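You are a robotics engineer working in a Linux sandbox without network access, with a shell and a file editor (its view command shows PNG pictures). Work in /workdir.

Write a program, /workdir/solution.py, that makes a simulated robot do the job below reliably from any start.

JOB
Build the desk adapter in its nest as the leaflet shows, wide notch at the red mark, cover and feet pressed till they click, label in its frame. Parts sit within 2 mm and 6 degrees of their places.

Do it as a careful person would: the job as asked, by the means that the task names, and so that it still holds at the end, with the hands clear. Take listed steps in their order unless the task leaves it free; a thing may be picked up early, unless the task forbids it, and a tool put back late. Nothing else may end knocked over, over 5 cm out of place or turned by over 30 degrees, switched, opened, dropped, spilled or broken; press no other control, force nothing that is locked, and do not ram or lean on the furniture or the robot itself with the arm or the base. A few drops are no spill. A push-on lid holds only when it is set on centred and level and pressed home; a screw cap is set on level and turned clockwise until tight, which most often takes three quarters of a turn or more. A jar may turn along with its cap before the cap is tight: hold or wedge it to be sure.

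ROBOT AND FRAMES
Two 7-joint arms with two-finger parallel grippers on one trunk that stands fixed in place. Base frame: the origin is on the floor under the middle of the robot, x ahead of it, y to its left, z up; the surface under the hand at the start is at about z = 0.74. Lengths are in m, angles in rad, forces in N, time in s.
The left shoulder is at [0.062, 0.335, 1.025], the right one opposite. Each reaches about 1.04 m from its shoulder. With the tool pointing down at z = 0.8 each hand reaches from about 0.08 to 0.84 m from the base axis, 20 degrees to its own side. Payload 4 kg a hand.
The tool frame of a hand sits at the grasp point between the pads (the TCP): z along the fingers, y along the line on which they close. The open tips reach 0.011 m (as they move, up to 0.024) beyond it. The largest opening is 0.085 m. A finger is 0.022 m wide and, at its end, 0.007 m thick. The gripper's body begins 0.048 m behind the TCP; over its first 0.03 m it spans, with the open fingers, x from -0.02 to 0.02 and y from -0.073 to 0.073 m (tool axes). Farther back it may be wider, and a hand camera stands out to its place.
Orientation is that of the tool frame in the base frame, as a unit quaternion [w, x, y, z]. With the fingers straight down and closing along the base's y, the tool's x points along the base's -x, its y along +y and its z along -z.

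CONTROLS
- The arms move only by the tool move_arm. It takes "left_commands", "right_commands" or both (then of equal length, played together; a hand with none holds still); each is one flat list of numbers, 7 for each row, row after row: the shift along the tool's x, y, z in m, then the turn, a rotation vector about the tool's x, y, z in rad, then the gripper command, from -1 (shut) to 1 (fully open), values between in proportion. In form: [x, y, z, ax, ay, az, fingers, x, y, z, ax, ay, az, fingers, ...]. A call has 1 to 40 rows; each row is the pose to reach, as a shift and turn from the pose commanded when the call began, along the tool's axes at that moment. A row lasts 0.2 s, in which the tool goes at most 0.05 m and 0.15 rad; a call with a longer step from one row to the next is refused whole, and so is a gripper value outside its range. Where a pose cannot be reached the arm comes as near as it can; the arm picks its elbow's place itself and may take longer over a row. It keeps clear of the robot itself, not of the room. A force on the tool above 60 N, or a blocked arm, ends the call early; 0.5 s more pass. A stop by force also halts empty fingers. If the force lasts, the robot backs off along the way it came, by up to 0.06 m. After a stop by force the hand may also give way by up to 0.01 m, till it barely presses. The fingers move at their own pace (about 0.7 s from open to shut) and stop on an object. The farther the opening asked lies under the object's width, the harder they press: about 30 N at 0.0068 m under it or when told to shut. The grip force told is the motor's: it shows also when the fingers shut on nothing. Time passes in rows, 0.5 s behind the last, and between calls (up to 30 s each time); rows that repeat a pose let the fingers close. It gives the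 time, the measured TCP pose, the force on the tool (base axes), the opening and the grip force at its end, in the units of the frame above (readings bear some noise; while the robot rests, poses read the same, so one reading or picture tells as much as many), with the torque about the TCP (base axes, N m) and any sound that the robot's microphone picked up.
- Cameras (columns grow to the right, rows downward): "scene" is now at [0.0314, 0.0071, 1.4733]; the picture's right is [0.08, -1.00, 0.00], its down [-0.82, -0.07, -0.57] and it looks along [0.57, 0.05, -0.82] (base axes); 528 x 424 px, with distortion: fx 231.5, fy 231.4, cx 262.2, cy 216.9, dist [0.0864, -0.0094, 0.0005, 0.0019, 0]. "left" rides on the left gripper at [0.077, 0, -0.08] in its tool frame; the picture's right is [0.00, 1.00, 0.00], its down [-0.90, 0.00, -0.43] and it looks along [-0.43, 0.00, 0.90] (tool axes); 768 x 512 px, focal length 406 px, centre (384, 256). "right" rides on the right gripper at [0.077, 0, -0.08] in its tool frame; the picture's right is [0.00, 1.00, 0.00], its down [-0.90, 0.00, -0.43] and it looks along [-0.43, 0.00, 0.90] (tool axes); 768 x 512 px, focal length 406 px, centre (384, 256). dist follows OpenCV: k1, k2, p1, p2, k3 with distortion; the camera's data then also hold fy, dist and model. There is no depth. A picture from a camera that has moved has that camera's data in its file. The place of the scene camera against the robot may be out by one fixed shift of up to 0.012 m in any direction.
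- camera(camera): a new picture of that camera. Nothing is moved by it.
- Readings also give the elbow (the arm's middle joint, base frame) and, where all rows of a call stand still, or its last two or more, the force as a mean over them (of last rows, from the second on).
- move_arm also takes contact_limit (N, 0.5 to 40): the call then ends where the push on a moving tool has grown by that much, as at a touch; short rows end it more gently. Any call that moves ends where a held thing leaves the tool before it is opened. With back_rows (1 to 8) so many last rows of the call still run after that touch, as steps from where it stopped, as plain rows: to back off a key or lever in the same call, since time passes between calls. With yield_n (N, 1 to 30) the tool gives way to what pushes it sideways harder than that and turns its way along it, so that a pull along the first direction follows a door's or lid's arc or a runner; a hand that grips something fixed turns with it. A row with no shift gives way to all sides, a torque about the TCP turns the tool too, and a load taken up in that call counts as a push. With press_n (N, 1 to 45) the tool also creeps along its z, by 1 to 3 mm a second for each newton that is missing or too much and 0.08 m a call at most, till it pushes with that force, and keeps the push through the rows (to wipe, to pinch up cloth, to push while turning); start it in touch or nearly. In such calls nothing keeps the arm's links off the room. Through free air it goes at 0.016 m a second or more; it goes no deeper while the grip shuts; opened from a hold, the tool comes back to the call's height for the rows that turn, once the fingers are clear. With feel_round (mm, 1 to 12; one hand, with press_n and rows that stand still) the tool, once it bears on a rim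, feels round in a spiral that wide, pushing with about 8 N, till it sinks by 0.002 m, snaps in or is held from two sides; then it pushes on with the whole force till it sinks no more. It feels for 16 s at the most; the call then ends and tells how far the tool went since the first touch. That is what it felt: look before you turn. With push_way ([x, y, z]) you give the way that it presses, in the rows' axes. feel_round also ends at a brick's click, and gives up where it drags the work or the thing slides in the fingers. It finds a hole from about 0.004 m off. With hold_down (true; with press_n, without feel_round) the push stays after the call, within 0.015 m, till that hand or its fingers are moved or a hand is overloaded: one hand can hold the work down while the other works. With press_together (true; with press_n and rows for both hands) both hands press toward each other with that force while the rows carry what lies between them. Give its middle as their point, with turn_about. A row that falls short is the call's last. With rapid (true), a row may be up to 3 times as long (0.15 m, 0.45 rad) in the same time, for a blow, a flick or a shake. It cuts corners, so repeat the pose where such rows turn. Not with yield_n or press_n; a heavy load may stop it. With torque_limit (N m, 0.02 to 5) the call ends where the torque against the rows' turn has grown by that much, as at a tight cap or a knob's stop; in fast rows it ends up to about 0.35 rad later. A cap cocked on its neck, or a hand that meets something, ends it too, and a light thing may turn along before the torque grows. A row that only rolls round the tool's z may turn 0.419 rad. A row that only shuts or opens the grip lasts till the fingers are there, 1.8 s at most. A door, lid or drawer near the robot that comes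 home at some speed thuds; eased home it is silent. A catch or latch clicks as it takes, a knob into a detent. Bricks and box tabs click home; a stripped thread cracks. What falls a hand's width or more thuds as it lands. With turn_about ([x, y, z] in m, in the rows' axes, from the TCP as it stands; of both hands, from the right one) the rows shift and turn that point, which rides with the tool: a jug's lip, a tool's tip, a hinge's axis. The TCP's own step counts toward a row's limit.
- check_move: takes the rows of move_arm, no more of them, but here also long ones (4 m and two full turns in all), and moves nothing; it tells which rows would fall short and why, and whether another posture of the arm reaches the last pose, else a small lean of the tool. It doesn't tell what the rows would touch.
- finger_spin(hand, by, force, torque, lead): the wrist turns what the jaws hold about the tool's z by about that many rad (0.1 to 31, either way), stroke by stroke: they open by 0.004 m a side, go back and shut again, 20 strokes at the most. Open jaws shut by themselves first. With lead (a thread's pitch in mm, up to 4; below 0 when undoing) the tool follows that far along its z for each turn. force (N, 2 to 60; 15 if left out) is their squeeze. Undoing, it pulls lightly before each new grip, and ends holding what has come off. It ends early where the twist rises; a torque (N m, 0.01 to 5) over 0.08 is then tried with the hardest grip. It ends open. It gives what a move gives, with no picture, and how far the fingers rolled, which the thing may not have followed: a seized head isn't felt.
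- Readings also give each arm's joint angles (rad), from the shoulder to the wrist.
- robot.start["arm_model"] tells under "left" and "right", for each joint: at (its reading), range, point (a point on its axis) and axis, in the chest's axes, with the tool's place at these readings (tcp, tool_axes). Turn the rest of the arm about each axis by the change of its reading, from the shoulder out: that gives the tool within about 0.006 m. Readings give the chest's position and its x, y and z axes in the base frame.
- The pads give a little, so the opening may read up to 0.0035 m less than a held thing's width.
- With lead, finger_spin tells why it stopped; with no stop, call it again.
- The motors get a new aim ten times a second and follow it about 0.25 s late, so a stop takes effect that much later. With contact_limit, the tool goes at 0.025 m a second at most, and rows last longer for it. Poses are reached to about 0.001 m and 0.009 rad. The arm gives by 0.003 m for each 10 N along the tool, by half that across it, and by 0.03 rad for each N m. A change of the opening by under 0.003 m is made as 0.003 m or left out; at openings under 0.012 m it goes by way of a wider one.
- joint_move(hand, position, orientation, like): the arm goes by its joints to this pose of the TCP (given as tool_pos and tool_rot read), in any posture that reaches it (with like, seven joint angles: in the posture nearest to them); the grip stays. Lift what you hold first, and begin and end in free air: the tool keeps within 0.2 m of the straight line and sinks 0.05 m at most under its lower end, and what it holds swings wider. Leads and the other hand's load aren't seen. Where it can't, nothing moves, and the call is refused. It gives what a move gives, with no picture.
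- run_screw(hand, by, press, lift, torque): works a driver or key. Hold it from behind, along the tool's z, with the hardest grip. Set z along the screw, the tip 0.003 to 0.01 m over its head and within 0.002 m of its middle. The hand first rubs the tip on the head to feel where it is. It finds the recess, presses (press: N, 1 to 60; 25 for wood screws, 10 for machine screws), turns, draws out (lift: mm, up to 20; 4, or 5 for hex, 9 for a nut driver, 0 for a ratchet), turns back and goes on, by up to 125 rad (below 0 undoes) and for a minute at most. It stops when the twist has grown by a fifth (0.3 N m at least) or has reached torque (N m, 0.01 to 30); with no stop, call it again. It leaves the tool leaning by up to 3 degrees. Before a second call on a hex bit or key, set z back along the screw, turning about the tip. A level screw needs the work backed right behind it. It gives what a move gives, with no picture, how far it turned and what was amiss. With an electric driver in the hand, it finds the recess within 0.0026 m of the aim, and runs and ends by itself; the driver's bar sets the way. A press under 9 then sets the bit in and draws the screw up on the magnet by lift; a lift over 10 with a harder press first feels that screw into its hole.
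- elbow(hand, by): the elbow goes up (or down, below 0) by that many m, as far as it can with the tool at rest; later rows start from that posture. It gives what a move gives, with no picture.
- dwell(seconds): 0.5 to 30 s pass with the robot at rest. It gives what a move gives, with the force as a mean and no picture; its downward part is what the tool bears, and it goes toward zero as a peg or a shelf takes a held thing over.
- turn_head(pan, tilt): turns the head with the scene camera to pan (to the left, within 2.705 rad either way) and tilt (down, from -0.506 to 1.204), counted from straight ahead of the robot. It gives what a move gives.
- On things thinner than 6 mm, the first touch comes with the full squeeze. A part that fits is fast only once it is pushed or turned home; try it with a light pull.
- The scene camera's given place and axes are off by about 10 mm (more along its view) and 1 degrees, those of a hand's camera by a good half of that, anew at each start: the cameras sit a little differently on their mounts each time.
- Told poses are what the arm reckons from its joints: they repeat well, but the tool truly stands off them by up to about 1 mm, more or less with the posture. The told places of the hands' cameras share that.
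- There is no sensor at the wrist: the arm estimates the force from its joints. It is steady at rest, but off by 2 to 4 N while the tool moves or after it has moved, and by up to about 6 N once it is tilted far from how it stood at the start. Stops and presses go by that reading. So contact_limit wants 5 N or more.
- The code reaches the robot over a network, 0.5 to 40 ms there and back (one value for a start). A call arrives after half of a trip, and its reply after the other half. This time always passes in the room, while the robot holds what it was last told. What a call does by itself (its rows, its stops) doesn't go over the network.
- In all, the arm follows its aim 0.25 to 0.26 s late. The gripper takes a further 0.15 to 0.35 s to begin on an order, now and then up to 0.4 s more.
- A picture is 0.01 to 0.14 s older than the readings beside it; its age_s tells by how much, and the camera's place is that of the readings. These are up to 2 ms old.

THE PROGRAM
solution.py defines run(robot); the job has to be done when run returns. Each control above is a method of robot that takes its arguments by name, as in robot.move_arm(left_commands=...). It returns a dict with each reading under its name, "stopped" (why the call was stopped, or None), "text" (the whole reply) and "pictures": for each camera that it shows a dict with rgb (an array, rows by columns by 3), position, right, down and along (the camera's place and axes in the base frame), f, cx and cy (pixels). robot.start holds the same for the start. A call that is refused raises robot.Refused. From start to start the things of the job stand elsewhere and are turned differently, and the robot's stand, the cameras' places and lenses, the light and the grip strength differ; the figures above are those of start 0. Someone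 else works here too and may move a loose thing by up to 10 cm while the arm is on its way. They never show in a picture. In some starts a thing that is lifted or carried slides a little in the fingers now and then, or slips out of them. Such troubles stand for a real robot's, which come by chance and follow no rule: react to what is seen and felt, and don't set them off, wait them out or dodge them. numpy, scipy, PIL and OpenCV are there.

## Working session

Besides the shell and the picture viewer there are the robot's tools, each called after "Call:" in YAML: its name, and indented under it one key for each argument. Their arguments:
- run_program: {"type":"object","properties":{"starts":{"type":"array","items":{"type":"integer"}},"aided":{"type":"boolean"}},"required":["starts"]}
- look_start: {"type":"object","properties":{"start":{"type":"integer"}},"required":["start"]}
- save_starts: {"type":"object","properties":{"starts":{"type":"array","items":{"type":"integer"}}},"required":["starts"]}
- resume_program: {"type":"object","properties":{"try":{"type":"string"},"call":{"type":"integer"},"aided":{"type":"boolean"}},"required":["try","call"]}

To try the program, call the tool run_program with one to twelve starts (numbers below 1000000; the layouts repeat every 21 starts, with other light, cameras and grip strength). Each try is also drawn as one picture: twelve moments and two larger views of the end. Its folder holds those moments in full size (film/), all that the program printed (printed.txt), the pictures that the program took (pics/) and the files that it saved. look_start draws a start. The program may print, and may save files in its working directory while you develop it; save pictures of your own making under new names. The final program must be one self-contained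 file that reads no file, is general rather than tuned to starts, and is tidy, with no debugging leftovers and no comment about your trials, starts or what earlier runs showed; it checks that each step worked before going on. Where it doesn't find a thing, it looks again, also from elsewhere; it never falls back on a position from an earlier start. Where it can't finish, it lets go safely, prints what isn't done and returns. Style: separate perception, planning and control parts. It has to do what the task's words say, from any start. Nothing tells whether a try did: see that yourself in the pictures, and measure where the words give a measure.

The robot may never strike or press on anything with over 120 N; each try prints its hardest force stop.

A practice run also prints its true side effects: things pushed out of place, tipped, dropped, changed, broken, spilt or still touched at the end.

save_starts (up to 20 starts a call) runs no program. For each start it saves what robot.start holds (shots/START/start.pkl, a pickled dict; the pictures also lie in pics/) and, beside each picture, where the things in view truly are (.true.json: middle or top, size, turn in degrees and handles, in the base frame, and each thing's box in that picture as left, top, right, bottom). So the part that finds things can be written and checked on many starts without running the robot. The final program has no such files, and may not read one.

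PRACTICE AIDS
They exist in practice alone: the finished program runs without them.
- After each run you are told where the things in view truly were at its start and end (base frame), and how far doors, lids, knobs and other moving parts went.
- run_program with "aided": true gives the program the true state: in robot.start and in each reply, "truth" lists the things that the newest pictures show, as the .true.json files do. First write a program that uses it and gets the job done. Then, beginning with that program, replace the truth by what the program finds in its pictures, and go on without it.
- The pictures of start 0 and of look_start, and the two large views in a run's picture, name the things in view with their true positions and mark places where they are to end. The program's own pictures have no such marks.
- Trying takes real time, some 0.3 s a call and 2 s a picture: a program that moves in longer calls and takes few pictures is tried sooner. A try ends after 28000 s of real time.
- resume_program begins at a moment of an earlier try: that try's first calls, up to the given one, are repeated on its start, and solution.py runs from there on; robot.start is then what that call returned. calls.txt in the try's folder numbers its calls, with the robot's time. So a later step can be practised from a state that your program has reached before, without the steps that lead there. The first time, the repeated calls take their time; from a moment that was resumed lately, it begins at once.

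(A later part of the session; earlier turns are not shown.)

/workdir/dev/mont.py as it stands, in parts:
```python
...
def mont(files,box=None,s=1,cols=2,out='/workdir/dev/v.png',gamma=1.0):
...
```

```bash
cd /workdir/dev; cat base.py m_fing.py m_nest.py m_parts.py pfit.py mont.py
```

```text
import numpy as np, cv2, pickle, os, sys, time
from scipy.spatial.transform import Rotation as Rot
np.set_printoptions(precision=4,suppress=True,linewidth=160)
def q2R(q): return Rot.from_quat([q[1],q[2],q[3],q[0]]).as_matrix()
def Rz(a): return Rot.from_rotvec([0,0,a]).as_matrix()
def Ry(a): return Rot.from_rotvec([0,a,0]).as_matrix()
def Rx(a): return Rot.from_rotvec([a,0,0]).as_matrix()
def wrap(a): return (a+np.pi)%(2*np.pi)-np.pi
FLIP=np.diag([1.,-1,-1])
def down(psi,tilt=0): return Rz(psi)@FLIP@Ry(tilt)
def yaw_of(R): return np.arctan2(R[1,0]+R[0,1],R[0,0]-R[1,1])
CAM=np.array([0.077,0,-0.08])
class Arm:
    def __init__(s,robot,side):
        s.r=robot; s.side=side; s.sg=1 if side=='left' else -1
        s.sh=np.array([0.06,0.33*s.sg,1.025]); s.g=1.0; s.upd(robot.start); s.cp,s.cR=s.p,s.R
    def upd(s,r):
        s.last=r; s.p=np.array(r[s.side+'_tool_pos']); s.R=q2R(r[s.side+'_tool_rot']); s.q=np.array(r[s.side+'_joint angles'])
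        s.F=np.array(r[s.side+'_wrist_force']); s.w=r[s.side+'_width']; return r
    def az(s,p,R):
        d=p-R[:,2]*0.3095-s.sh; return np.arctan2(d[1],d[0])
    def send(s,rows,**kw):
        return s.upd(s.r.move_arm(**{s.side+'_commands':[float(x) for r in rows for x in r]},**kw))
    def go(s,p,R=None,g=None,step=0.045,rstep=0.14,hold=0,**kw):
        p=np.array(p,float); R=s.cR if R is None else R; g=s.g if g is None else g; s.g=g
        for it in range(4):
            y0,y1=yaw_of(s.cR),yaw_of(R); daz=wrap(s.az(p,R)-s.az(s.cp,s.cR))
            rel=-s.sg*s.q[6]; turn=wrap(y1-y0); rel1=rel+turn-daz
            if abs(rel1)>np.pi+0.1: turn-=2*np.pi*np.sign(rel1)
            T0,T1=Rz(-y0)@s.cR,Rz(-y1)@R; w=Rot.from_matrix(T0.T@T1).as_rotvec()
            n=max(1,int(np.ceil(max(np.linalg.norm(p-s.cp)/step,(abs(turn)+np.linalg.norm(w))/rstep))))
            m=min(n,38,int(2.9/max(abs(turn)+np.linalg.norm(w),1e-6)*n))
            rows=[]
            for i in list(range(1,m+1))+[m]*hold:
                Ri=Rz(y0+turn*i/n)@T0@Rot.from_rotvec(w*i/n).as_matrix()
                rows.append(list(s.cR.T@(p-s.cp)*i/n)+list(Rot.from_matrix(s.cR.T@Ri).as_rotvec())+[g])
            r=s.send(rows,**kw)
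            s.cp,s.cR=s.cp+(p-s.cp)*m/n,Ri
            if r['stopped'] or kw or np.linalg.norm(s.p-s.cp)>0.004: s.cp,s.cR=s.p,s.R
            if m==n or r['stopped']: break
        s.err=(s.p-p,Rot.from_matrix(s.R@R.T).as_rotvec())
        return r
    def grip(s,g):
        s.g=g; return s.send([[0,0,0,0,0,0,g]])
    def view(s,t,psi,dist,tilt=0,row=220):
        R=down(psi,tilt); d=R@(np.array([-0.432,0,0.902])+np.array([-0.902,0,-0.432])*(row-256)/406.4); d/=np.linalg.norm(d)
        return np.array(t)-d*dist-R@CAM,R
    def snap(s,name):
        r=s.r.camera(camera=s.side)
        d=dict(r); d['last']={k:v for k,v in s.last.items() if k!='pictures'}; d['side']=s.side
        pickle.dump(d,open(name+'.pkl','wb'))
        return r
def ray(c,u,v):
    d=c['along']+c['right']*(u-c['cx'])/c['f']+c['down']*(v-c['cy'])/c['f']; return d/np.linalg.norm(d)
def tri(obs):
    A=np.zeros((3,3)); b=np.zeros(3)
    for c,u,v in obs:
        d=ray(c,u,v); M=np.eye(3)-np.outer(d,d); A+=M; b+=M@c['position']
    return np.linalg.solve(A,b)
from pfit import *
import os
A0=np.arcsin(0.43036)
MOUNT=frame((0.077,0,-0.0797),np.array([[0,1,0],[-np.cos(A0),0,-np.sin(A0)],[-np.sin(A0),0,np.cos(A0)]]).T)
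def tip(w): return 24.1-55*(1-np.sqrt(1-((w/2-6.2)/55)**2))
def fingers(p,w):
    g=type('o',(),p); s=Frozen(0.8); z1=tip(w)+g.dz; z0=z1-g.L
    for k in(-1,1):
        m=np.array([1,k,1]); y0=w/2+g.d0; y1=y0+g.t; ys=y0+g.s
        P=lambda x,y,z:m*(x,y+g.tl*(z1-z)/37.5,z)
        s.block(P(-g.hx,y0,z0)+m*[0,0.2,0],P(g.hx,y1,z1-g.rc)-m*[0,0.2,0]); s.block(P(g.rc-g.hx,y0+.2,z0),P(g.hx-g.rc,y1-.2,z1))
        s.line(P(g.hx,y1,z0+1),P(g.hx,y1,z1-g.rc)); s.line(P(g.hx,ys,z0+1),P(g.hx,ys,z1-g.rc))
        s.line(P(-g.hx,y0,z0+1),P(-g.hx,y0,z1-g.rc)); s.line(P(g.rc-g.hx,y0,z1),P(g.hx-g.rc,y0,z1))
        s.line(P(g.hx,ys+.5,z0),P(g.hx,y1-.5,z0))
        s.line(P(g.hx-g.rc,y0+1,z1-g.rc),P(g.hx-g.rc,y1-1,z1-g.rc),radius=g.rc,out=(1,0,1),span=45)
        s.line(P(g.hx-1,y0,z0),P(1-g.hx,y0,z0),tag=1)
        a=np.radians([0,22,45,67,90]); s.path([P(g.rc-g.hx-g.rc*np.cos(b),y0,z1-g.rc+g.rc*np.sin(b)) for b in a])
    return s.done()
P=dict(dz=0,L=37.5,d0=0,t=7.2,s=1.3,hx=11,rc=3,tl=0)
def getX(p,sh,x=np.zeros(6),reaches=(24,12,6,3,2)):
    for reach in reaches:
        p.pose=MOUNT@xf(x); idx,Pw,uv,nr=p.edges(sh,np.eye(4)); off,s=p.find_edges(uv,nr,reach)
        A=np.stack([((p.project(carry(p.pose@inv(xf(e))@inv(p.pose),Pw))-uv)*nr).sum(1)/0.05 for e in np.eye(6)*0.05],1)
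        pr=1/np.array([5,5,5,10,10,10])**2
        dz,H,w,e=settle(A,off,s,reach,np.diag(pr),-pr*x); X=xf(x)@xf(dz); x=np.r_[X[:3,3],turn_of(X[:3,:3])]*1e3
    p.pose=MOUNT@xf(x)
    return x,np.sqrt(np.diag(np.linalg.inv(H))),w.mean(),np.sqrt((w*e*e).sum()/w.sum())

def joint(P,free,groups,reaches=(3,2,2)):
    P=dict(P); P0=dict(P)
    for reach in reaches:
        AA=[];OO=[];SS=[]; m=len(free); n=m+6*len(groups); cache={}
        for gi,G in enumerate(groups):
            for p,w in G['pics']:
                if w not in cache:
                    Frozen.counts=None; Frozen.rec=[]; sh=fingers(P,w); Frozen.counts=list(Frozen.rec); alt=[]
                    for k in free: Frozen.k=0; alt.append(fingers({**P,k:P[k]+0.05},w))
                    Frozen.counts=None; cache[w]=(sh,alt)
                sh,alt=cache[w]
                p.pose=MOUNT@xf(G['x']); idx,Pw,uv,nr=p.edges(sh,np.eye(4)); off,s=p.find_edges(uv,nr,reach); A=np.zeros((len(idx),n),'f4')
                d=lambda Q:((p.project(Q)-uv)*nr).sum(1)/0.05
                for k,a in enumerate(alt): A[:,k]=d(a.seen_from(p.eye)[0][idx])
                for k,e in enumerate(np.eye(6)*0.05): A[:,m+6*gi+k]=d(carry(p.pose@inv(xf(e))@inv(p.pose),Pw))
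                AA.append(A);OO.append(off);SS.append(s)
        pr=np.r_[np.ones(m)/4,np.concatenate([1/np.array(G['sig'])**2 for G in groups])]
        cur=np.r_[[P[k]-P0[k] for k in free],np.concatenate([G['x']-G['x0'] for G in groups])]
        dz,H,w,e=settle(np.concatenate(AA),np.concatenate(OO),np.concatenate(SS),reach,np.diag(pr),-pr*cur)
        for i,k in enumerate(free): P[k]+=dz[i]
        for gi,G in enumerate(groups): G['x']=G['x']+dz[m+6*gi:m+6*gi+6]
        C=np.linalg.inv(H)
        print({k:f'{P[k]:.2f}±{np.sqrt(C[i,i]):.2f}' for i,k in enumerate(free)},w.mean().round(2),np.sqrt((w*e*e).sum()/w.sum()).round(3))
    return P
if __name__=='__main__':
    r='/workdir/runs/008_start10/'; groups=[]
    for side in('left','right'):
        x=pickle.load(open(f'nest_{side}.pk','rb'))[2]
        pics=[(loadpic(r+f'{side}{k}.pkl'),85.1) for k in (0,3,5,8,11)]
        for g in(0.5,0,-0.5,-0.8):
            p=loadpic(r+f'{side}_g{g}.pkl'); pics.append((p,p.last[side+'_width']*1e3))
        groups.append(dict(pics=pics,x=x.copy(),x0=x,sig=[.3,.3,.5,1.2,1.2,2]))
    P=joint(P,list(P),groups,(5,4,3,2,2))
    for G in groups:
        print(G['x0'],G['x'])
        for p,w in G['pics']: print('  ',round(w,1),*getX(p,fingers(P,w),G['x'],(3,2)))
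    print({k:round(float(v),2) for k,v in P.items()})
from pfit import *
def nest(p):
    g=type('o',(),p); s=Frozen(2.0)
    s.block((-g.px,-g.py,0),(g.px,g.py,g.pz-g.r)); s.block((g.r-g.px,g.r-g.py,0),(g.px-g.r,g.py-g.r,g.pz))
    for k in (-1,1):
        s.line((k*(g.px-g.r),4-g.py,g.pz-g.r),(k*(g.px-g.r),g.py-4,g.pz-g.r),radius=g.r,out=(k,0,1),span=45)
        s.line((4-g.px,k*(g.py-g.r),g.pz-g.r),(g.px-4,k*(g.py-g.r),g.pz-g.r),radius=g.r,out=(0,k,1),span=45)
    s.outline(g.px,g.py,0.3,4)
    for a,b in QUADRANTS:
        m=np.array([a,b,1])
        s.path(np.array([(g.ix,g.ey,g.gz),(g.ox,g.ey,g.gz),(g.ox,g.oy,g.gz),(g.ex,g.oy,g.gz),(g.ex,g.iy,g.gz),(g.ix,g.iy,g.gz)])*m,True)
        s.path(np.array([(g.ox,g.ey,g.pz),(g.bx,g.ey,g.pz),(g.bx,g.by,g.pz),(g.ex,g.by,g.pz),(g.ex,g.oy,g.pz),(g.ox,g.oy,g.pz)])*m,True)
        s.path(np.array([(g.bx,g.ey,g.cz),(g.bx,g.by,g.cz),(g.ex,g.by,g.cz)])*m)
        s.block(m*(g.ix,g.ey,g.pz),m*(g.ox,g.oy,g.gz)); s.block(m*(g.ex,g.iy,g.pz),m*(g.ox,g.oy,g.gz))
        s.block(m*(g.bx,g.ey,g.pz),m*(g.ox,g.oy,g.cz)); s.block(m*(g.ex,g.by,g.pz),m*(g.ox,g.oy,g.cz))
        s.ring(m*(g.sx,g.sy,g.sz),g.sr); s.ring(m*(g.sx,g.sy,g.hz),g.hr)
    s.outline(g.mx,g.ml,g.mz,2,g.my); s.block((-g.mx,g.my-g.ml,g.pz),(g.mx,g.my+g.ml,g.mz))
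    return s.done()
P=dict(px=60,py=88,pz=11,r=1.0,ix=32.8,ox=42.8,iy=67,oy=77,ex=14.5,ey=37.4,gz=21.5,bx=30.5,by=63.5,cz=18.5,sx=51.5,sy=80.2,sz=11.5,sr=4.1,hz=13.5,hr=1.5,mx=12.3,ml=8.3,my=77,mz=16)
from scipy.optimize import least_squares
def coarse(pics,sh,T):
    """per picture best 2D shift -> X"""
    obs=[]
    for p in pics:
        g=np.sqrt(sum((cv2.Sobel(p.smooth,5,a,1-a)**2).sum(2) for a in(0,1))); g=cv2.GaussianBlur(np.minimum(g,100),(0,0),2)
        _,Pw,uv,_=p.edges(sh,T); best=(0,)
        for dx in range(-30,31,2):
            for dy in range(-30,31,2):
                q=np.clip((uv+[dx,dy]).round().astype(int),0,p.size-1); best=max(best,(g[q[:,1],q[:,0]].mean(),dx,dy))
        obs.append((Pw.mean(0),p.project(Pw.mean(0))+best[1:]))
    def res(z):
        out=[]
        for p,(c,u) in zip(pics,obs): p.pose=p.told@xf(z[:6]); out+=list(p.project(c+np.r_[z[6:],0]*1e-3)-u)
        return np.r_[out,z[:3]/5,z[3:6]/10]
    z=least_squares(res,np.zeros(8),loss='soft_l1').x
    return frame(np.r_[z[6:],0]*1e-3)@T,z[:6]
if __name__=='__main__':
  for side in('left','right'):
    r='/workdir/runs/008_start10/'; pics=[loadpic(r+f'{side}{k}.pkl') for k in range(14)]
    T,x=coarse(pics,nest(P),flat(0.598,-0.013,0.74,-np.pi/2)); print(T[:3,3],x)
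    _,T,x=pfit(nest,P,[],pics,T,x,True,pose=(1,1,1,0,0,1),reaches=(20,12,8,6,4),verbose=False)
    P2,T,x=pfit(nest,P,[k for k in P if k not in('pz',)],pics,T,x,True,pose=(1,1,1,1,1,1))
    pickle.dump((P2,T,x),open(f'nest_{side}.pk','wb'))
from pfit import *
from m_fing import fingers,getX,MOUNT
FP={'dz': 0.0, 'L': 37.51, 'd0': 0.12, 't': 6.64, 's': 1.54, 'hx': 10.93, 'rc': 5.12, 'tl': 0}
FSH=fingers(FP,85.1)
def calib(paths,verbose=False):
    pics=[loadpic(f) if isinstance(f,str) else f for f in paths]
    for p in pics: p.pose=MOUNT
    G=grid(*[(0.021,0.0015)]*3); sc=sum(p.agreement(FSH,np.eye(4),G,3.0,most=100) for p in pics[:3]); T=frame(G[sc.argmax()])
    f=Fit(FSH,T,pics,[.008]*3+[.012]*3,(10,5,3,2)); X=inv(MOUNT)@inv(f.T)@MOUNT
    return np.r_[X[:3,3],turn_of(X[:3,:3])]*1e3,f.match
def rounded(s,hx,hy,r,z,tag=0):
    for a,b in QUADRANTS:
        s.path([(a*(hx-r+r*np.cos(t)),b*(hy-r+r*np.sin(t)),z) for t in np.radians([0,45,90])],tag=tag)
def shell(p):
    g=type('o',(),p); s=Frozen(1.5)
    s.block((-g.hx+1,-g.hy+1,0),(g.hx-1,g.hy-1,g.fl))
    s.outline(g.hx,g.hy,0.2,g.r)
    for k,n,a in((1,g.n1,g.a1),(-1,g.n2,g.a2)):
        s.block((k*g.ix,g.r-g.hy,0),(k*g.hx,g.hy-g.r,g.h))
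        s.line((k*g.hx,g.r-g.hy,g.h),(k*g.hx,g.hy-g.r,g.h)); s.line((k*g.ix,-g.iy,g.h),(k*g.ix,g.iy,g.h))
        s.line((k*g.ix,-g.ly,g.fl),(k*g.ix,g.ly,g.fl))
        s.block((-n,k*g.iy,0),(n,k*g.hy,g.nz))
        s.path([(-n,k*g.iy,g.nz),(n,k*g.iy,g.nz),(n,k*g.hy,g.nz),(-n,k*g.hy,g.nz)],True)
        s.block((-g.ix,k*g.c0,0),(g.ix,k*g.c1,g.cz)); s.block((-g.ix,k*g.ly,0),(g.ix,k*g.c0,g.lz))
        for y,z in((g.c0,g.cz),(g.c1,g.cz),(g.ly,g.lz),(g.ly,g.fl),(g.c0,g.lz)): s.line((-g.ix,k*y,z),(g.ix,k*y,z))
        for j in(1,-1):
            m=np.array([j,k,1]); s.block(m*(n,g.iy,0),m*(g.hx-1.2,g.hy,g.h))
            s.path(m*np.array([(g.ix,g.iy,g.h),(n,g.iy,g.h),(n,g.hy,g.h),(g.hx-g.r,g.hy,g.h)]))
            for y in(g.iy,g.hy): s.line(m*(n,y,g.nz),m*(n,y,g.h))
            s.block(m*(a,g.c1,0),m*(a+g.at,g.iy,g.az))
            for x in(a,a+g.at): s.line(m*(x,g.c1,g.az),m*(x,g.iy,g.az))
            s.line(m*(g.hx-g.r,g.hy-g.r,1),m*(g.hx-g.r,g.hy-g.r,g.h-1),radius=g.r,out=(j,k,0),span=45)
    rounded(s,g.hx,g.hy,g.r,g.h)
    return s.done()
SHELL=dict(hx=29,hy=62,h=18,r=4,ix=26,iy=59,fl=2,n1=10.5,n2=6.5,nz=10,c0=42.5,c1=44.5,cz=12,ly=38,lz=5,a1=12.5,a2=8.5,at=2,az=12)
def cover(p):
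    g=type('o',(),p); s=Frozen(1.5)
    s.block((g.f-g.hx,g.f-g.hy,g.nz),(g.hx-g.f,g.hy-g.f,g.h)); s.block((-g.hx,g.r-g.hy,0),(g.hx,g.hy-g.r,g.h-g.f)); s.block((g.r-g.hx,-g.hy,g.nz),(g.hx-g.r,g.hy,g.h-g.f))
    for k,n in((1,g.n1),(-1,g.n2)):
        s.line((k*(g.hx-g.f),g.r-g.hy,g.h-g.f),(k*(g.hx-g.f),g.hy-g.r,g.h-g.f),radius=g.f,out=(k,0,1),span=45)
        s.line((g.r-g.hx,k*(g.hy-g.f),g.h-g.f),(g.hx-g.r,k*(g.hy-g.f),g.h-g.f),radius=g.f,out=(0,k,1),span=45)
        s.line((k*g.hx,g.r-g.hy,0.1),(k*g.hx,g.hy-g.r,0.1))
        s.line((-n,k*g.hy,g.nz),(n,k*g.hy,g.nz))
        for j in(1,-1):
            m=np.array([j,k,1]); s.block(m*(n,g.hy-3,0),m*(g.hx-1.2,g.hy,g.nz+1))
            s.path(m*np.array([(n,g.hy,g.nz),(n,g.hy,0.1),(g.hx-g.r,g.hy,0.1)]))
            s.line(m*(g.hx-g.r,g.hy-g.r,1),m*(g.hx-g.r,g.hy-g.r,g.h-2),radius=g.r,out=(j,k,0),span=45)
            s.ring(m*(g.sx,g.sy,g.h+g.dz),g.r1); s.ring(m*(g.sx,g.sy,g.h+g.dz),g.r2)
    s.outline(g.lx,g.ly,g.h+g.dz,0.5); s.outline(g.lx+g.lt,g.ly+g.lt,g.h+g.dz,0.5)
    return s.done()
COVER=dict(hx=29,hy=62,h=20,r=4,f=2,n1=10.5,n2=6.5,nz=5,sx=19.5,sy=50,dz=0,r1=6,r2=2.6,lx=18.5,ly=29.5,lt=1)
def channel(p):
    g=type('o',(),p); s=Frozen(1.5)
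    s.block((-g.hx,-g.hy,0),(g.hx,g.hy,g.t))
    for k in(1,-1):
        s.block((k*(g.hx-g.t),-g.hy,0),(k*g.hx,g.hy,g.h))
        for x,z in((g.hx,g.h),(g.hx-g.t,g.h),(g.hx,0)): s.line((k*x,-g.hy,z),(k*x,g.hy,z))
        s.line((-g.hx,k*g.hy,g.t),(g.hx,k*g.hy,g.t))
        for j in(1,-1): s.line((j*g.hx,k*g.hy,1),(j*g.hx,k*g.hy,g.h)); s.line((j*(g.hx-g.t),k*g.hy,1),(j*(g.hx-g.t),k*g.hy,g.h))
    return s.done()
CHAN=dict(hx=25.5,hy=38,h=24,t=1)
def can(p):
    g=type('o',(),p); s=Frozen(1.2); s.box(g.hx,g.hy,0,g.h); return s.done()
CAN=dict(hx=19.5,hy=17.5,h=24)
def board(p):
    g=type('o',(),p); s=Frozen(1.2)
    s.block((-g.hx,-g.hy,0),(g.hx,g.hy,g.t)); s.outline(g.hx,g.hy,g.t,0.5)
    s.block((-g.tx+.5,g.ty-g.tl-g.fl,g.t),(g.tx-.5,g.ty+g.tl+g.fl,g.h-.5))
    for k in(1,-1):
        s.line((k*(g.tx-g.r),g.ty-g.tl+1,g.h-g.r),(k*(g.tx-g.r),g.ty+g.tl-1,g.h-g.r),radius=g.r,out=(k,0,1),span=45)
        s.line((1-g.tx,g.ty+k*g.tl,g.h),(g.tx-1,g.ty+k*g.tl,g.h))
        s.line((2-g.tx,g.ty+k*(g.tl+g.fl),g.fz),(g.tx-2,g.ty+k*(g.tl+g.fl),g.fz))
        s.line((-g.wx,g.ty+k*g.wy,g.wz),(g.wx,g.ty+k*g.wy,g.wz))
        for j in(1,-1): s.line((j*g.tx,g.ty+k*g.tl,g.t+2),(j*g.tx,g.ty+k*g.tl,g.h-2))
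    s.block((-g.wx,g.ty-g.wy,g.t+3),(g.wx,g.ty+g.wy,g.wz))
    s.rod((g.c0,g.cy,g.cz),(g.c1,g.cy,g.cz),g.cr); s.ring((g.c0,g.cy,g.cz),g.cr,0); s.ring((g.c1,g.cy,g.cz),g.cr,0)
    for k in(-1,0,1):
        s.rod((g.ex+k*g.ed,g.ey,g.t),(g.ex+k*g.ed,g.ey,g.ez),g.er); s.ring((g.ex+k*g.ed,g.ey,g.ez),g.e2)
    return s.done()
BOARD=dict(hx=23.5,hy=42,t=1.6,tx=17.5,ty=0,tl=9.5,fl=1.5,fz=20.3,h=20.6,r=1,wx=9,wy=15.5,wz=15,c0=-17,c1=17,cy=34,cz=7.5,cr=5.7,ex=-2,ed=11,ey=-35,ez=13.5,er=4,e2=3.2)
def plug(p):
    g=type('o',(),p); s=Frozen(0.8)
    s.box(g.hx,g.hy,0,g.h,0,1.0)
    s.block((-g.nx,0,g.z0),(g.nx,g.sg*g.ny,g.z1))
    s.path([(-g.nx,g.sg*g.ny,g.z0),(-g.nx,g.sg*g.ny,g.z1),(g.nx,g.sg*g.ny,g.z1),(g.nx,g.sg*g.ny,g.z0)],True)
    s.line((-g.nx,g.sg*g.hy,g.z1),(g.nx,g.sg*g.hy,g.z1))
    for k in(1,-1): s.line((k*g.nx,g.sg*g.hy,g.z1),(k*g.nx,g.sg*g.ny,g.z1)); s.line((k*g.nx,g.sg*g.hy,g.z0),(k*g.nx,g.sg*g.hy,g.z1))
    return s.done()
BLOCK=dict(hx=8,hy=6.8,h=24,nx=6,ny=10,z0=9,z1=21,sg=-1)
INLET=dict(hx=12,hy=6.8,h=24,nx=10,ny=10,z0=9,z1=21,sg=1)
r='/workdir/runs/006_start0/'
if __name__=='__main__':
    xl,a=calib([r+f'{n}.pkl' for n in 'nest1 nest2 nest3 cover1 cover0 board0 board1 board2 foot0'.split()]); print(a)
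    xr,a=calib([r+f'{n}.pkl' for n in 'shell0 shell1 can0 can1 chan0 chan1 block0'.split()]); print(a)
    print(xl,xr); pickle.dump((xl,xr),open('x0.pk','wb'))
"""dev: parametric model fit"""
import sys,pickle; sys.path.insert(0,'/workdir/dev')
from vis import *
from mont import mont
np.set_printoptions(precision=3,suppress=True,linewidth=170)
def told(c):
    R=np.stack([c['right'],c['down'],c['along']],1); u,_,vt=np.linalg.svd(R); return frame(c['position'],u@vt)
def xf(x): return frame(np.array(x[:3])*1e-3,turn(np.array(x[3:])*1e-3))
def loadpic(path,x=np.zeros(6)):
    d=pickle.load(open(path,'rb')); c=d['pictures'][d['side']]; p=Picture(c,told(c)@xf(x)); p.told=told(c); p.last=d['last']; p.side=d['side']; p.raw=d; return p
class Frozen(Shape):
    counts=None; k=0; rec=[]
    def count(s,l):
        if Frozen.counts is None: n=Shape.count(s,l); Frozen.rec.append(n); return n
        Frozen.k+=1; return Frozen.counts[Frozen.k-1]
def pfit(build,par,free,pics,T,x=None,freex=False,pose=(1,1,1,0,0,1),jit=0.3,reaches=(5,3,2,2),others=None,verbose=True,prior=3.0):
    """par: dict(mm). per-picture jitter of the object (mm prior)"""
    par=dict(par); par0=dict(par); x=np.zeros(6) if x is None else np.array(x,float); J=np.zeros((len(pics),3))
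    for reach in reaches:
        Frozen.counts=None; Frozen.rec=[]; sh=build(par); Frozen.counts=list(Frozen.rec)
        alt=[]
        for k in free:
            Frozen.k=0; alt.append(build({**par,k:par[k]+0.05}))
        Frozen.counts=None
        n=len(free)+12+3*len(pics); AA=[];OO=[];SS=[]
        for i,p in enumerate(pics):
            p.pose=frame(J[i]*1e-3)@p.told@xf(x)
            idx,P,uv,nr=p.edges(sh,T,others(p) if others else ()); off,s=p.find_edges(uv,nr,reach)
            A=np.zeros((len(idx),n)); eye=carry(inv(T),p.eye)
            d=lambda Q:((p.project(Q)-uv)*nr).sum(1)
            for k,a in enumerate(alt): A[:,k]=d(carry(T,a.seen_from(eye)[0][idx]))/0.05
            m=len(free)
            for k in range(6):
                e=np.eye(6)[k]*0.05
                if pose[k]: A[:,m+k]=d(carry(T@xf(e)@inv(T),P))/0.05
                if freex: A[:,m+6+k]=d(carry(p.pose@inv(xf(e))@inv(p.pose),P))/0.05
                if k<3: A[:,m+12+3*i+k]=d(P-e[:3]*1e-3)/0.05
            AA.append(A);OO.append(off);SS.append(s)
        pr=np.r_[np.ones(m)/prior**2,np.ones(12)*1e-3,np.ones(3*len(pics))/jit**2]; cur=np.r_[[par[k]-par0[k] for k in free],np.zeros(12),J.ravel()]
        dz,H,w,e=settle(np.concatenate(AA),np.concatenate(OO),np.concatenate(SS),reach,np.diag(pr),-pr*cur); C=np.linalg.inv(H)
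        cut=np.cumsum([len(a) for a in AA])[:-1]; st=[(len(a),round(float(a.sum())),round(float(np.sqrt((a*b*b).sum()/(a.sum()+1e-9))),2)) for a,b in zip(np.split(w,cut),np.split(e,cut))]
        for k,name in enumerate(free): par[name]+=dz[k]
        T=T@xf(dz[m:m+6]); X=xf(x)@xf(dz[m+6:m+12]); x=np.r_[X[:3,3],turn_of(X[:3,:3])]*1e3; J+=dz[m+12:].reshape(-1,3)
    for i,p in enumerate(pics): p.pose=frame(J[i]*1e-3)@p.told@xf(x)
    if verbose:
        print({k:f'{par[k]:.2f}±{np.sqrt(C[i,i]):.2f}' for i,k in enumerate(free)}); print('pose',T[:3,3]*1e3,np.degrees(yaw_of(T)).round(2),np.degrees(tilt_of(T)).round(2),'x',x,np.sqrt(np.diag(C)[m+6:m+12]) if freex else ''); print(st); print('jit',J.round(2).tolist())
    return par,T,x
def overlay(p,items,s=3,gamma=0.7,pad=15,others=(),box=None):
    E=[p.edges(sh,T,others) for sh,T in items]; U=np.concatenate([e[2] for e in E])
    lo=np.maximum(U.min(0)-pad,0).astype(int); hi=np.minimum(U.max(0)+pad,p.size).astype(int)
    if box: lo,hi=np.array(box[:2]),np.array(box[2:])
    im=cv2.resize((255*(p.rgb[lo[1]:hi[1],lo[0]:hi[0]]/255.)**gamma).astype('u1'),None,fx=s,fy=s,interpolation=cv2.INTER_CUBIC)
    for u in U: cv2.circle(im,tuple((((u-lo+0.5)*s-0.5)*16).astype(int).tolist()),12,(255,0,0),-1,cv2.LINE_AA,4)
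    return im
import sys,pickle
from PIL import Image
def load(p):
    d=pickle.load(open(p,'rb')); return d['pictures'][d['side']]
def mont(files,box=None,s=1,cols=2,out='/workdir/dev/v.png',gamma=1.0):
    import numpy as np
    ims=[]
    for f in files:
        a=load(f)['rgb'] if isinstance(f,str) and f.endswith('pkl') else (np.array(Image.open(f).convert('RGB')) if isinstance(f,str) else f)
        if gamma!=1: a=(255*(a/255.)**gamma).astype('uint8')
        i=Image.fromarray(a)
        if box: i=i.crop(box)
        ims.append(i.resize((int(i.width*s),int(i.height*s)),Image.LANCZOS))
    w,h=max(i.width for i in ims),max(i.height for i in ims)
    W=Image.new('RGB',(w*cols,h*((len(ims)+cols-1)//cols)))
    for k,i in enumerate(ims): W.paste(i,(w*(k%cols),h*(k//cols)))
    W.save(out)
```

View /workdir/start0/pics/000_scene.png

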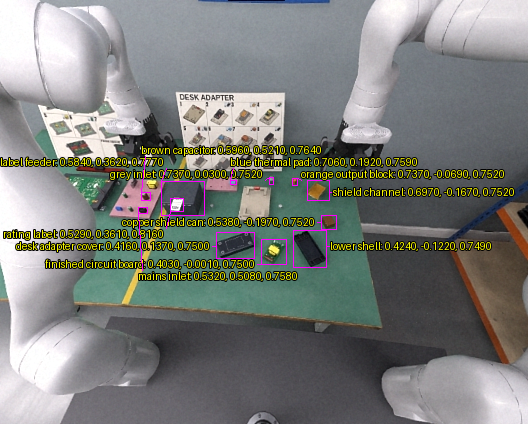

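```bash
cd /workdir/dev; head -c 6000 tab.txt; ls ../runs/006_start0 ../runs/008_start10 | head -120; ls ../shots/0 ../shots/0/pics
```

```text
--- 0 [0.5726, 0.3785, 0.9828] [0.5172, -0.1665, 1.0323] [0.08, 0.96] [-0.0001, 0.0001, 1.0248] 406.4 406.4 231.5
    lower shell [0.424, -0.122, 0.749] [0.058, 0.124, 0.018] 119.0 0
    shield channel [0.697, -0.167, 0.752] [0.051, 0.076, 0.024] -123.0 0
    finished circuit board [0.403, -0.001, 0.75] [0.047, 0.084, 0.021] 62.0 0
    grey inlet [0.737, 0.03, 0.752] [0.024, 0.017, 0.024] 7.0 0
    orange output block [0.737, -0.069, 0.752] [0.016, 0.017, 0.024] 153.0 0
    blue thermal pad [0.706, 0.192, 0.759] [0.024, 0.024, 0.003] -88.0 0
    copper shield can [0.538, -0.197, 0.752] [0.039, 0.035, 0.024] 22.0 0
    rating label [0.529, 0.361, 0.816] [0.034, 0.056, 0.0] -88.0 0
    desk adapter cover [0.416, 0.137, 0.75] [0.058, 0.124, 0.02] 26.0 0
    rubber foot [0.584, 0.256, 0.746] [0.013, 0.013, 0.012] -26.0 0
    rubber foot [0.602, -0.015, 0.746] [0.013, 0.013, 0.012] 26.0 0
    rubber foot [0.503, 0.225, 0.746] [0.013, 0.013, 0.012] -3.0 0
    rubber foot [0.721, 0.37, 0.746] [0.013, 0.013, 0.012] -37.0 0
    label feeder [0.584, 0.362, 0.777] [0.12, 0.118, 0.075] -88.0 0
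    brown capacitor [0.596, 0.521, 0.764] [0.022, 0.022, 0.035] -90.0 0
    mains inlet [0.532, 0.508, 0.758] [0.024, 0.016, 0.023] -90.0 0
--- 1 [0.4463, 0.1105, 1.0897] [0.4867, -0.2416, 1.0243] [0.031, 0.932] [0.0, -0.0001, 1.0246] 406.4 406.4 208.2
    lower shell [0.464, 0.012, 0.749] [0.058, 0.124, 0.018] 86.0 0
    shield channel [0.727, -0.187, 0.752] [0.051, 0.076, 0.024] 100.0 0
    finished circuit board [0.611, -0.233, 0.75] [0.047, 0.084, 0.021] -53.0 0
    grey inlet [0.537, -0.097, 0.752] [0.024, 0.017, 0.024] 100.0 0
    orange output block [0.459, -0.258, 0.752] [0.016, 0.017, 0.024] 58.0 0
    blue thermal pad [0.747, 0.137, 0.759] [0.024, 0.024, 0.003] -87.0 0
    copper shield can [0.759, -0.288, 0.752] [0.039, 0.035, 0.024] -133.0 0
    rating label [0.536, 0.276, 0.816] [0.034, 0.056, 0.0] -91.0 0
    desk adapter cover [0.613, 0.127, 0.75] [0.058, 0.124, 0.02] 93.0 0
    rubber foot [0.688, 0.057, 0.746] [0.013, 0.013, 0.012] 3.0 0
    rubber foot [0.793, -0.025, 0.746] [0.013, 0.013, 0.012] 115.0 0
    rubber foot [0.77, -0.07, 0.746] [0.013, 0.013, 0.012] 180.0 0
    rubber foot [0.781, 0.028, 0.746] [0.013, 0.013, 0.012] 50.0 0
    label feeder [0.591, 0.275, 0.777] [0.12, 0.118, 0.075] -91.0 0
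--- 2 [0.5002, 0.2128, 0.9839] [0.5152, -0.1724, 0.9901] [-0.07, 0.859] [0.0, 0.0002, 1.0249] 406.4 406.4 201.0
    lower shell [0.435, 0.061, 0.749] [0.058, 0.124, 0.018] 86.0 0
    shield channel [0.526, -0.073, 0.752] [0.051, 0.076, 0.024] -93.0 0
    finished circuit board [0.676, -0.043, 0.75] [0.047, 0.084, 0.021] 109.0 0
    grey inlet [0.583, -0.135, 0.752] [0.024, 0.017, 0.024] 10.0 0
    orange output block [0.586, -0.184, 0.752] [0.016, 0.017, 0.024] 134.0 0
    blue thermal pad [0.713, 0.241, 0.759] [0.024, 0.024, 0.003] -88.0 0
    copper shield can [0.509, -0.166, 0.752] [0.039, 0.035, 0.024] 159.0 0
    rating label [0.536, 0.383, 0.816] [0.034, 0.056, 0.0] -95.0 0
    desk adapter cover [0.444, 0.174, 0.75] [0.058, 0.124, 0.02] -44.0 0
    rubber foot [0.746, 0.115, 0.746] [0.013, 0.013, 0.012] 175.0 0
    rubber foot [0.497, 0.303, 0.746] [0.013, 0.013, 0.012] -40.0 0
    rubber foot [0.535, 0.282, 0.746] [0.013, 0.013, 0.012] -155.0 0
    label feeder [0.591, 0.379, 0.777] [0.12, 0.118, 0.075] -95.0 0
    small parts holder [0.711, 0.286, 0.749] [0.132, 0.076, 0.018] -88.0 0
    mains inlet [0.532, 0.508, 0.758] [0.024, 0.016, 0.023] -90.0 0
    brown capacitor [0.596, 0.521, 0.764] [0.022, 0.022, 0.035] -90.0 0
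--- 3 [0.5184, 0.1652, 1.0205] [0.4099, -0.2085, 1.0821] [0.075, 0.876] [-0.0, -0.0001, 1.0247] 406.4 406.4 216.8
    lower shell [0.794, -0.209, 0.749] [0.058, 0.124, 0.018] -165.0 0
    shield channel [0.785, 0.043, 0.752] [0.051, 0.076, 0.024] -93.0 0
    finished circuit board [0.494, -0.148, 0.75] [0.047, 0.084, 0.021] -49.0 0
    grey inlet [0.56, -0.244, 0.752] [0.024, 0.017, 0.024] -147.0 0
    orange output block [0.795, -0.063, 0.752] [0.016, 0.017, 0.024] -53.0 0
    blue thermal pad [0.664, 0.248, 0.759] [0.024, 0.024, 0.003] -97.0 0
    copper shield can [0.474, 0.045, 0.752] [0.039, 0.035, 0.024] -161.0 0
    rating label [0.47, 0.345, 0.816] [0.034, 0.056, 0.0] -80.0 0
    desk adapter cover [0.488, 0.196, 0.75] [0.058, 0.124, 0.02] 174.0 0
    rubber foot [0.528, 0.029, 0.746] [0.013, 0.013, 0.012] 110.0 0
    rubber foot [0.589, 0.007, 0.746] [0.013, 0.013, 0.012] -43.0 0
    rubber foot [0.563, 0.114, 0.746] [0.013, 0.013, 0.012] 119.0 0
    label feeder [0.524, 0.355, 0.777] [0.12, 0.118, 0.075] -80.0 0
    small parts holder [0.669, 0.293, 0.749] [0.132, 0.076, 0.018] -97.0 0
    mains inlet [0.582, 0.508, 0.758] [0.024, 0.016, 0.023] -90.0 0
--- 4 [0.4968, 0.2203, 1.0071] [0.4695, -0.2738, 1.0706] [0.03, 0.909] [-0.0001, 0.0001, 1.0248] 406.4 406.4 199.0
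    lower shell [0.61, -0.178, 0.749] [0.058, 0.124, 0.018] 4.0 0
    shield channel [0.417, 0.028, 0.752] [0.051, 0.076, 0.024] -98.0 0
    finished circuit board [0.564, 0.23, 0.75] [0.047, 0.084, 0.021] -100.0 0
    grey inlet [0.542, -0.219, 0.752] [0.024, 0.017, 0.024] 40.0 0
    orange output block [0.741, 0.05, 0.752] [0.016, 0.017, 0.024] 94.0 0
    blue thermal pad [0.715, 0.195, 0.759] [0.024, 0.024, 0.003] -90.0 0
    copper shield can [0.688, -0.154, 0.752] [0.039, 0.035, 0.024] 57.0 0
    rating label [0.45, 0.361, 0.816] [0.034, 0.056, 0.0] -80.0 0
    desk adapter cover [0.447, 0.142, 0.75] [0.058, 0.124, 0.02] 170.0 0
    rubber foot [0.751, 0.131, 0.746] [0.013, 0.013, 0.012] 126.0 0
    rubber foot [0.718, 0.055, 0.746] [0.013, 0.013, 0.012] -25.0 180
    rubber foot [0.71, 0.357, 0.746] [0.013, 0.013, 0.012] -58.0 0
    rubber foot [0.646, 0.171, 0.746] [0.013, 0.013, 0.012] -174.0 0
    label feeder [0.504, 0.37, 0.777] [0.12, 0.118, 0.075] -80.0 0
    small parts holder [0.715, 0.24, 0.749] [0.132, 0.076, 0.018] -90.0 0
    mains inlet [0.532, 0.508, 0.758] [0.024, 0.016, 0.023../runs/006_start0:
block0.pkl
block1.pkl
block2.pkl
board0.pkl
board1.pkl
board2.pkl
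board3.pkl
board4.pkl
calls.txt
can0.pkl
can1.pkl
chan0.pkl
chan1.pkl
chan2.pkl
cover0.pkl
cover1.pkl
cover2.pkl
cover3.pkl
film
film.png
foot0.pkl
label0.pkl
label1.pkl
label2.pkl
label3.pkl
nest0.pkl
nest1.pkl
nest2.pkl
nest3.pkl
nest4.pkl
nest5.pkl
nest6.pkl
pics
printed.txt
shell0.pkl
shell1.pkl
shell2.pkl
shell3.pkl
shell4.pkl
solution.py

../runs/008_start10:
calls.txt
film
film.png
left0.pkl
left1.pkl
left10.pkl
left11.pkl
left12.pkl
left13.pkl
left2.pkl
left3.pkl
left4.pkl
left5.pkl
left6.pkl
left7.pkl
left8.pkl
left9.pkl
left_g-0.5.pkl
left_g-0.8.pkl
left_g-1.pkl
left_g0.5.pkl
left_g0.pkl
pics
printed.txt
right0.pkl
right1.pkl
right10.pkl
right11.pkl
right12.pkl
right13.pkl
right2.pkl
right3.pkl
right4.pkl
right5.pkl
right6.pkl
right7.pkl
right8.pkl
right9.pkl
right_g-0.5.pkl
right_g-0.8.pkl
right_g-1.pkl
right_g0.5.pkl
right_g0.pkl
solution.py
../shots/0:
pics
start.pkl

../shots/0/pics:
000_left.json
000_left.png
000_left.true.json
000_right.json
000_right.png
000_right.true.json
000_scene.json
000_scene.png
000_scene.true.json
```

```bash
cd /workdir/dev; python -c "
from mont import *
r='/workdir/runs/006_start0/'
mont([r+n+'.pkl' for n in 'label0 label1 label2 label3 foot0 cover1'.split()],s=0.9,cols=2)
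"; cat ../shots/0/pics/000_left.true.json | head -60; cat ../runs/006_start0/printed.txt | head -30; tail -30 ../runs/006_start0/calls.txt
```

```text
{"time_s": 0.0, "things": [{"name": "lower shell", "centre": [0.424, -0.122, 0.749], "size": [0.058, 0.124, 0.018], "yaw": 119.0, "tilt": 0, "foot_top_z": [0.74, 0.758]}, {"name": "shield channel", "centre": [0.697, -0.167, 0.752], "size": [0.051, 0.076, 0.024], "yaw": -123.0, "tilt": 0, "foot_top_z": [0.74, 0.764]}, {"name": "finished circuit board", "centre": [0.403, -0.001, 0.75], "size": [0.047, 0.084, 0.021], "yaw": 62.0, "tilt": 0, "foot_top_z": [0.74, 0.761]}, {"name": "grey inlet", "centre": [0.737, 0.03, 0.752], "size": [0.024, 0.017, 0.024], "yaw": 7.0, "tilt": 0, "foot_top_z": [0.74, 0.764], "box": [0, 343, 30, 380]}, {"name": "orange output block", "centre": [0.737, -0.069, 0.752], "size": [0.016, 0.017, 0.024], "yaw": 153.0, "tilt": 0, "foot_top_z": [0.74, 0.764]}, {"name": "blue thermal pad", "centre": [0.706, 0.192, 0.759], "size": [0.024, 0.024, 0.003], "yaw": -88.0, "tilt": 0, "foot_top_z": [0.758, 0.761], "box": [157, 326, 192, 351]}, {"name": "copper shield can", "centre": [0.538, -0.197, 0.752], "size": [0.039, 0.035, 0.024], "yaw": 22.0, "tilt": 0, "foot_top_z": [0.74, 0.764]}, {"name": "rating label", "centre": [0.529, 0.361, 0.816], "size": [0.034, 0.056, 0.0], "yaw": -88.0, "tilt": 0, "foot_top_z": [0.815, 0.816], "box": [322, 83, 389, 188]}, {"name": "desk adapter cover", "centre": [0.416, 0.137, 0.75], "size": [0.058, 0.124, 0.02], "yaw": 26.0, "tilt": 0, "foot_top_z": [0.74, 0.76]}, {"name": "rubber foot", "centre": [0.584, 0.256, 0.746], "size": [0.013, 0.013, 0.012], "yaw": -26.0, "tilt": 0, "foot_top_z": [0.74, 0.752], "box": [219, 189, 239, 208]}, {"name": "rubber foot", "centre": [0.602, -0.015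, 0.746], "size": [0.013, 0.013, 0.012], "yaw": 26.0, "tilt": 0, "foot_top_z": [0.74, 0.752]}, {"name": "rubber foot", "centre": [0.503, 0.225, 0.746], "size": [0.013, 0.013, 0.012], "yaw": -3.0, "tilt": 0, "foot_top_z": [0.74, 0.752], "box": [153, 74, 177, 95]}, {"name": "rubber foot", "centre": [0.721, 0.37, 0.746], "size": [0.013, 0.013, 0.012], "yaw": -37.0, "tilt": 0, "foot_top_z": [0.74, 0.752], "box": [372, 335, 386, 351]}, {"name": "label feeder", "centre": [0.584, 0.362, 0.777], "size": [0.12, 0.118, 0.075], "yaw": -88.0, "tilt": 0, "foot_top_z": [0.74, 0.815], "box": [256, 126, 463, 311]}, {"name": "brown capacitor", "centre": [0.596, 0.521, 0.764], "size": [0.022, 0.022, 0.035], "yaw": -90.0, "tilt": 0, "foot_top_z": [0.746, 0.781], "box": [559, 199, 607, 240]}, {"name": "mains inlet", "centre": [0.532, 0.508, 0.758], "size": [0.024, 0.016, 0.023], "yaw": -90.0, "tilt": 0, "foot_top_z": [0.746, 0.769], "box": [554, 114, 603, 142]}]}nest 0 [0.6659 0.0491 0.8394] [-31.8117  40.5117  58.8244] [-77.7348 -81.4326  38.5465] [-31.7117  39.4117  57.8244] [-78.1064 -81.2372  36.7282] [ 0.464  1.304  0.517  0.082 -0.391  2.07  -2.775] None 8.2 10.1
nest 1 [0.63   0.0746 0.8529] [ 0.      0.0698 -0.3338] [ 2.8288 -0.      5.6577] [0.3    0.2698 0.6662] [ 2.8289 -0.     -2.8289] [ 0.572  0.927  0.351  1.051 -0.295  1.211 -1.815] None 12.2 15.1
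nest 2 [0.6227 0.0777 0.8529] [-0.0674  0.5326 -0.2338] [-2.9299 -3.3782  4.9532] [-0.0674  0.4326 -0.1338] [ 5.0948  8.6046 -5.8158] [ 0.497  0.902  0.173  1.077 -0.143  1.183 -1.115] None 15.4 19.9
nest 3 [0.5792 0.085  0.8394] [ 0.5869 -0.5     0.6244] [ 0.8657 -3.1748 -3.905 ] [-0.9131  0.7    -0.7756] [ 0.6539 -3.1748  6.2903] [ 0.716  0.656  0.229  1.796  0.278  0.339 -0.808] None 19.2 25.9
nest 4 [0.6196 0.085  0.8529] [ 0.1698 -0.9    -0.1338] [-4.  2. -4.] [-0.2302  0.3    -0.4338] [-2.  2.  6.] [ 0.375  0.885 -0.073  1.114  0.059  1.145 -0.45 ] None 22.0 30.4
nest 5 [0.63   0.0954 0.8529] [-0.3     0.6302 -0.3338] [ 1.4144 -4.2433 -0.    ] [-0.3    -0.6698 -0.9338] [-0.      5.6577 -2.8288] [ 0.206  0.944 -0.424  1.068  0.361  1.204  0.97 ] None 26.5 36.1
nest 6 [0.6373 0.0923 0.8529] [-0.2326 -0.3326  0.1662] [-1.8476 -0.7653  4.9532] [0.0674 0.0674 0.4662] [ 6.3061  0.4482 -3.9666] [ 0.159  0.991 -0.578  1.023  0.508  1.257  1.686] None 29.7 39.8
cover 0 [0.4236 0.1215 0.843 ] [ 0.537  -0.3936  0.0264] [-1.4568  4.6034  3.2367] [ 0.237  -0.3936  0.2264] [-1.4306 -3.8808 -7.1478] [ 0.503  0.726 -0.22   1.583  0.314  1.183  0.262] None 34.0 45.8
cover 1 [0.3718 0.1154 0.8194] [-0.5543  0.0801 -0.5365] [ 5.1573  0.8531 -1.9961] [-0.1543 -0.0199  0.6635] [-3.1002  0.9504  6.3479] [ 1.363  0.567  0.565  2.227  0.4    0.342 -1.719] None 39.6 53.2
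cover 2 [0.4246 0.1412 0.8441] [ 0.144   0.6269 -0.8425] [2.7087 2.5705 3.8815] [ 0.044  -0.7731  0.7575] [ 1.7257 -1.9949  3.8044] [ 0.288  0.62  -0.075  1.749 -0.176  0.965 -0.698] None 42.8 57.4
cover 3 [0.4084 0.1525 0.843 ] [-0.537   0.6936 -0.3736] [-3.9597  0.2833 -3.5529] [ 0.163  -1.2064 -0.0736] [3.9625 3.1207 2.2074] [ 0.326  0.403  0.073  2.248 -0.859  0.382 -1.501] None 47.2 63.6
board 0 [ 0.3803 -0.0428  0.8095] [ 1.0451 -0.3227  0.4331] [-2.087  -2.2597 -0.5197] [-0.2549 -0.2227  0.6331] [-4.7674 -1.5922 -0.668 ] [ 1.29   0.873  0.372  1.457  0.105  1.07  -2.157] None 52.0 70.7
board 1 [ 0.402  -0.0019  0.8279] [ 0.5873 -0.5432 -0.0661] [-2.3507  1.1202  0.4791] [-0.3127 -0.2432 -0.0661] [-2.3507  1.1202  0.4791] [ 0.583  0.642 -0.021  1.775 -0.38   0.73  -1.398] None 54.9 75.1
board 2 [0.4011 0.001  0.8279] [0.5568 0.1127 0.1339] [ 5.7492  3.3676 -0.7467] [-0.1432 -0.5873  0.2339] [-1.4738  2.8574  8.3772] [ 0.555  0.827 -0.302  1.415  0.148  1.18  -0.386] None 59.5 81.5
board 3 [0.404  0.0019 0.8279] [-0.7873 -0.3568 -0.7661] [ 0.8761 -2.0077 -1.4442] [0.8127 0.4432 0.1339] [-0.0335  6.6983  1.2407] [ 0.586  0.791 -0.538  1.599  0.682  1.091  0.646] None 64.0 86.9
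board 4 [0.4257 0.0428 0.8095] [-0.5451 -0.4773  0.2331] [-7.5514  6.0867 -0.9665] [ 0.6549  0.8227 -0.3669] [ 5.1064 -2.7622  0.1492] [-0.164  0.942 -0.913  1.775  0.412  0.709  1.255] None 67.1 91.3
foot 0 [0.503  0.2021 0.8152] [-0.5     0.0456  0.109 ] [ 5.7918  2.6256 -3.6224] [ 0.1     0.3456 -0.191 ] [ 5.7918  2.6256 -3.6224] [ 0.445  0.897 -0.276  1.501  0.717  1.295  0.52 ] None 71.5 97.2
label 0 [0.529  0.3784 0.8952] [ 0.2     1.3165 -1.3039] [2.8288 0.     5.6577] [0.2    0.3165 1.0961] [ 2.8289  0.     -2.8289] [-0.422  0.593 -0.494  1.635  0.325  0.995  1.395] None 77.1 106.4
label 1 [0.4798 0.361  0.8804] [-0.6722 -0.2     0.0635] [ 1.2991  0.7305 -5.86  ] [0.8278 0.     0.1635] [ 1.52   -1.2225  2.3859] [-0.159  0.3   -0.063  2.279 -0.176  0.127  0.271] None 82.1 113.6
label 2 [0.529  0.3436 0.8952] [-0.5     0.2835 -0.5039] [-1.4144 -4.2433  2.8288] [0.7    0.3835 0.4961] [-2.8268  5.6537 -7.0671] [ 0.419  0.607  0.71   1.669 -0.447  1.042 -1.127] None 87.0 120.4
label 3 [0.486  0.3686 0.8843] [-0.1505 -0.5908  0.0024] [-1.0326  2.8556  4.9315] [-0.4505  1.0092 -0.1976] [-0.601  -6.1386 -3.2498] [-1.136  0.733 -1.124  2.531 -0.469 -0.583 -2.068] None 94.4 131.4
shell 0 [ 0.4479 -0.1651  0.8144] [-0.8661  0.3556  0.6635] [ 6.0363 -2.2984 -0.4116] [0.3339 0.2556 0.0635] [-3.2662 -1.8515 -0.0505] [-0.237  0.773 -0.538  1.803 -0.065  0.782  1.934] None 102.9 141.0
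shell 1 [ 0.4194 -0.1137  0.8391] [ 0.3151  0.9741 -0.7425] [ 0.5078 -3.9102  0.5599] [-0.0849 -0.5259  1.1575] [1.024  5.296  2.2953] [ 0.648  0.574 -0.108  1.866  0.433  0.817  1.023] None 105.9 145.7
shell 2 [ 0.4323 -0.1174  0.8391] [-0.4259  0.5849  0.0575] [4.7272 4.798  3.0286] [-0.1259 -0.8151  0.5575] [-0.6767 -3.2838 -6.6086] [ 0.62   0.702  0.173  1.597 -0.113  1.114  0.089] None 110.2 152.7
shell 3 [ 0.4286 -0.1303  0.8391] [-0.4151  0.4259 -0.2425] [ 5.2298 -1.468  -3.1887] [-0.3151  0.0259 -0.0425] [-4.3482 -3.6395  5.4595] [ 0.627  0.593  0.459  1.895 -0.658  0.895 -0.819] None 114.8 158.8
shell 4 [ 0.4001 -0.0789  0.8144] [-0.4339 -0.5556 -0.0365] [-5.5092  1.4858 -4.7666] [ 0.5661  0.5444 -0.5365] [ 4.4122  2.9422 -2.9436] [ 1.424  0.826  0.803  1.82  -0.197  0.815 -1.696] None 118.1 163.5
can 0 [ 0.5396 -0.2009  0.8248] [-0.3942  0.3459  0.5279] [ 4.4819 -2.7449 -3.4387] [ 0.1058 -1.0541  0.7279] [-3.7744 -2.7654  4.424 ] [ 0.283  0.777  0.375  1.569 -0.665  1.084 -0.778] None 123.2 169.4
can 1 [ 0.4931 -0.2151  0.8065] [-0.2795  0.1491 -0.2669] [ 3.5808  1.8994 -1.9421] [-0.3795  0.0491 -0.0669] [-4.8815  2.2435 -1.6429] [ 0.084  0.555 -0.168  2.265 -0.18  -0.101  0.36 ] None 129.0 177.1
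chan 0 [ 0.6696 -0.1492  0.8172] [-0.9751  0.8901 -0.4504] [-5.4372 -1.4006  3.2961] [ 0.3249 -0.3099  0.5496] [ 4.1263 -0.2574 -6.2558] [ 0.658  0.972  0.649  1.216 -0.476  0.99  -0.616] None 133.0 181.8
chan 1 [ 0.7016 -0.1599  0.8244] [-0.0998 -0.7831  0.3945] [ 0.3202  1.6253 -2.7405] [-0.5998  0.3169 -0.0055] [ 0.3202  1.6253 -2.7405] [ 0.539  1.052  0.815  1.098 -0.899  1.204 -1.883] None 137.9 188.2
121 136.3 s move_arm
122 137.2 s move_arm
123 137.9 s move_arm
124 138.0 s camera
125 142.5 s move_arm
126 145.8 s move_arm
127 146.7 s move_arm
128 147.4 s move_arm
129 147.4 s camera
130 148.8 s move_arm
131 149.7 s move_arm
132 150.4 s move_arm
133 150.4 s camera
134 153.1 s move_arm
135 154.1 s move_arm
136 155.2 s move_arm
137 155.2 s camera
138 156.3 s move_arm
139 157.5 s move_arm
140 158.9 s move_arm
141 160.2 s move_arm
142 161.4 s move_arm
143 162.6 s move_arm
144 163.9 s move_arm
145 165.3 s move_arm
146 166.5 s move_arm
147 167.6 s move_arm
148 168.8 s move_arm
149 169.9 s move_arm
150 169.9 s camera
```

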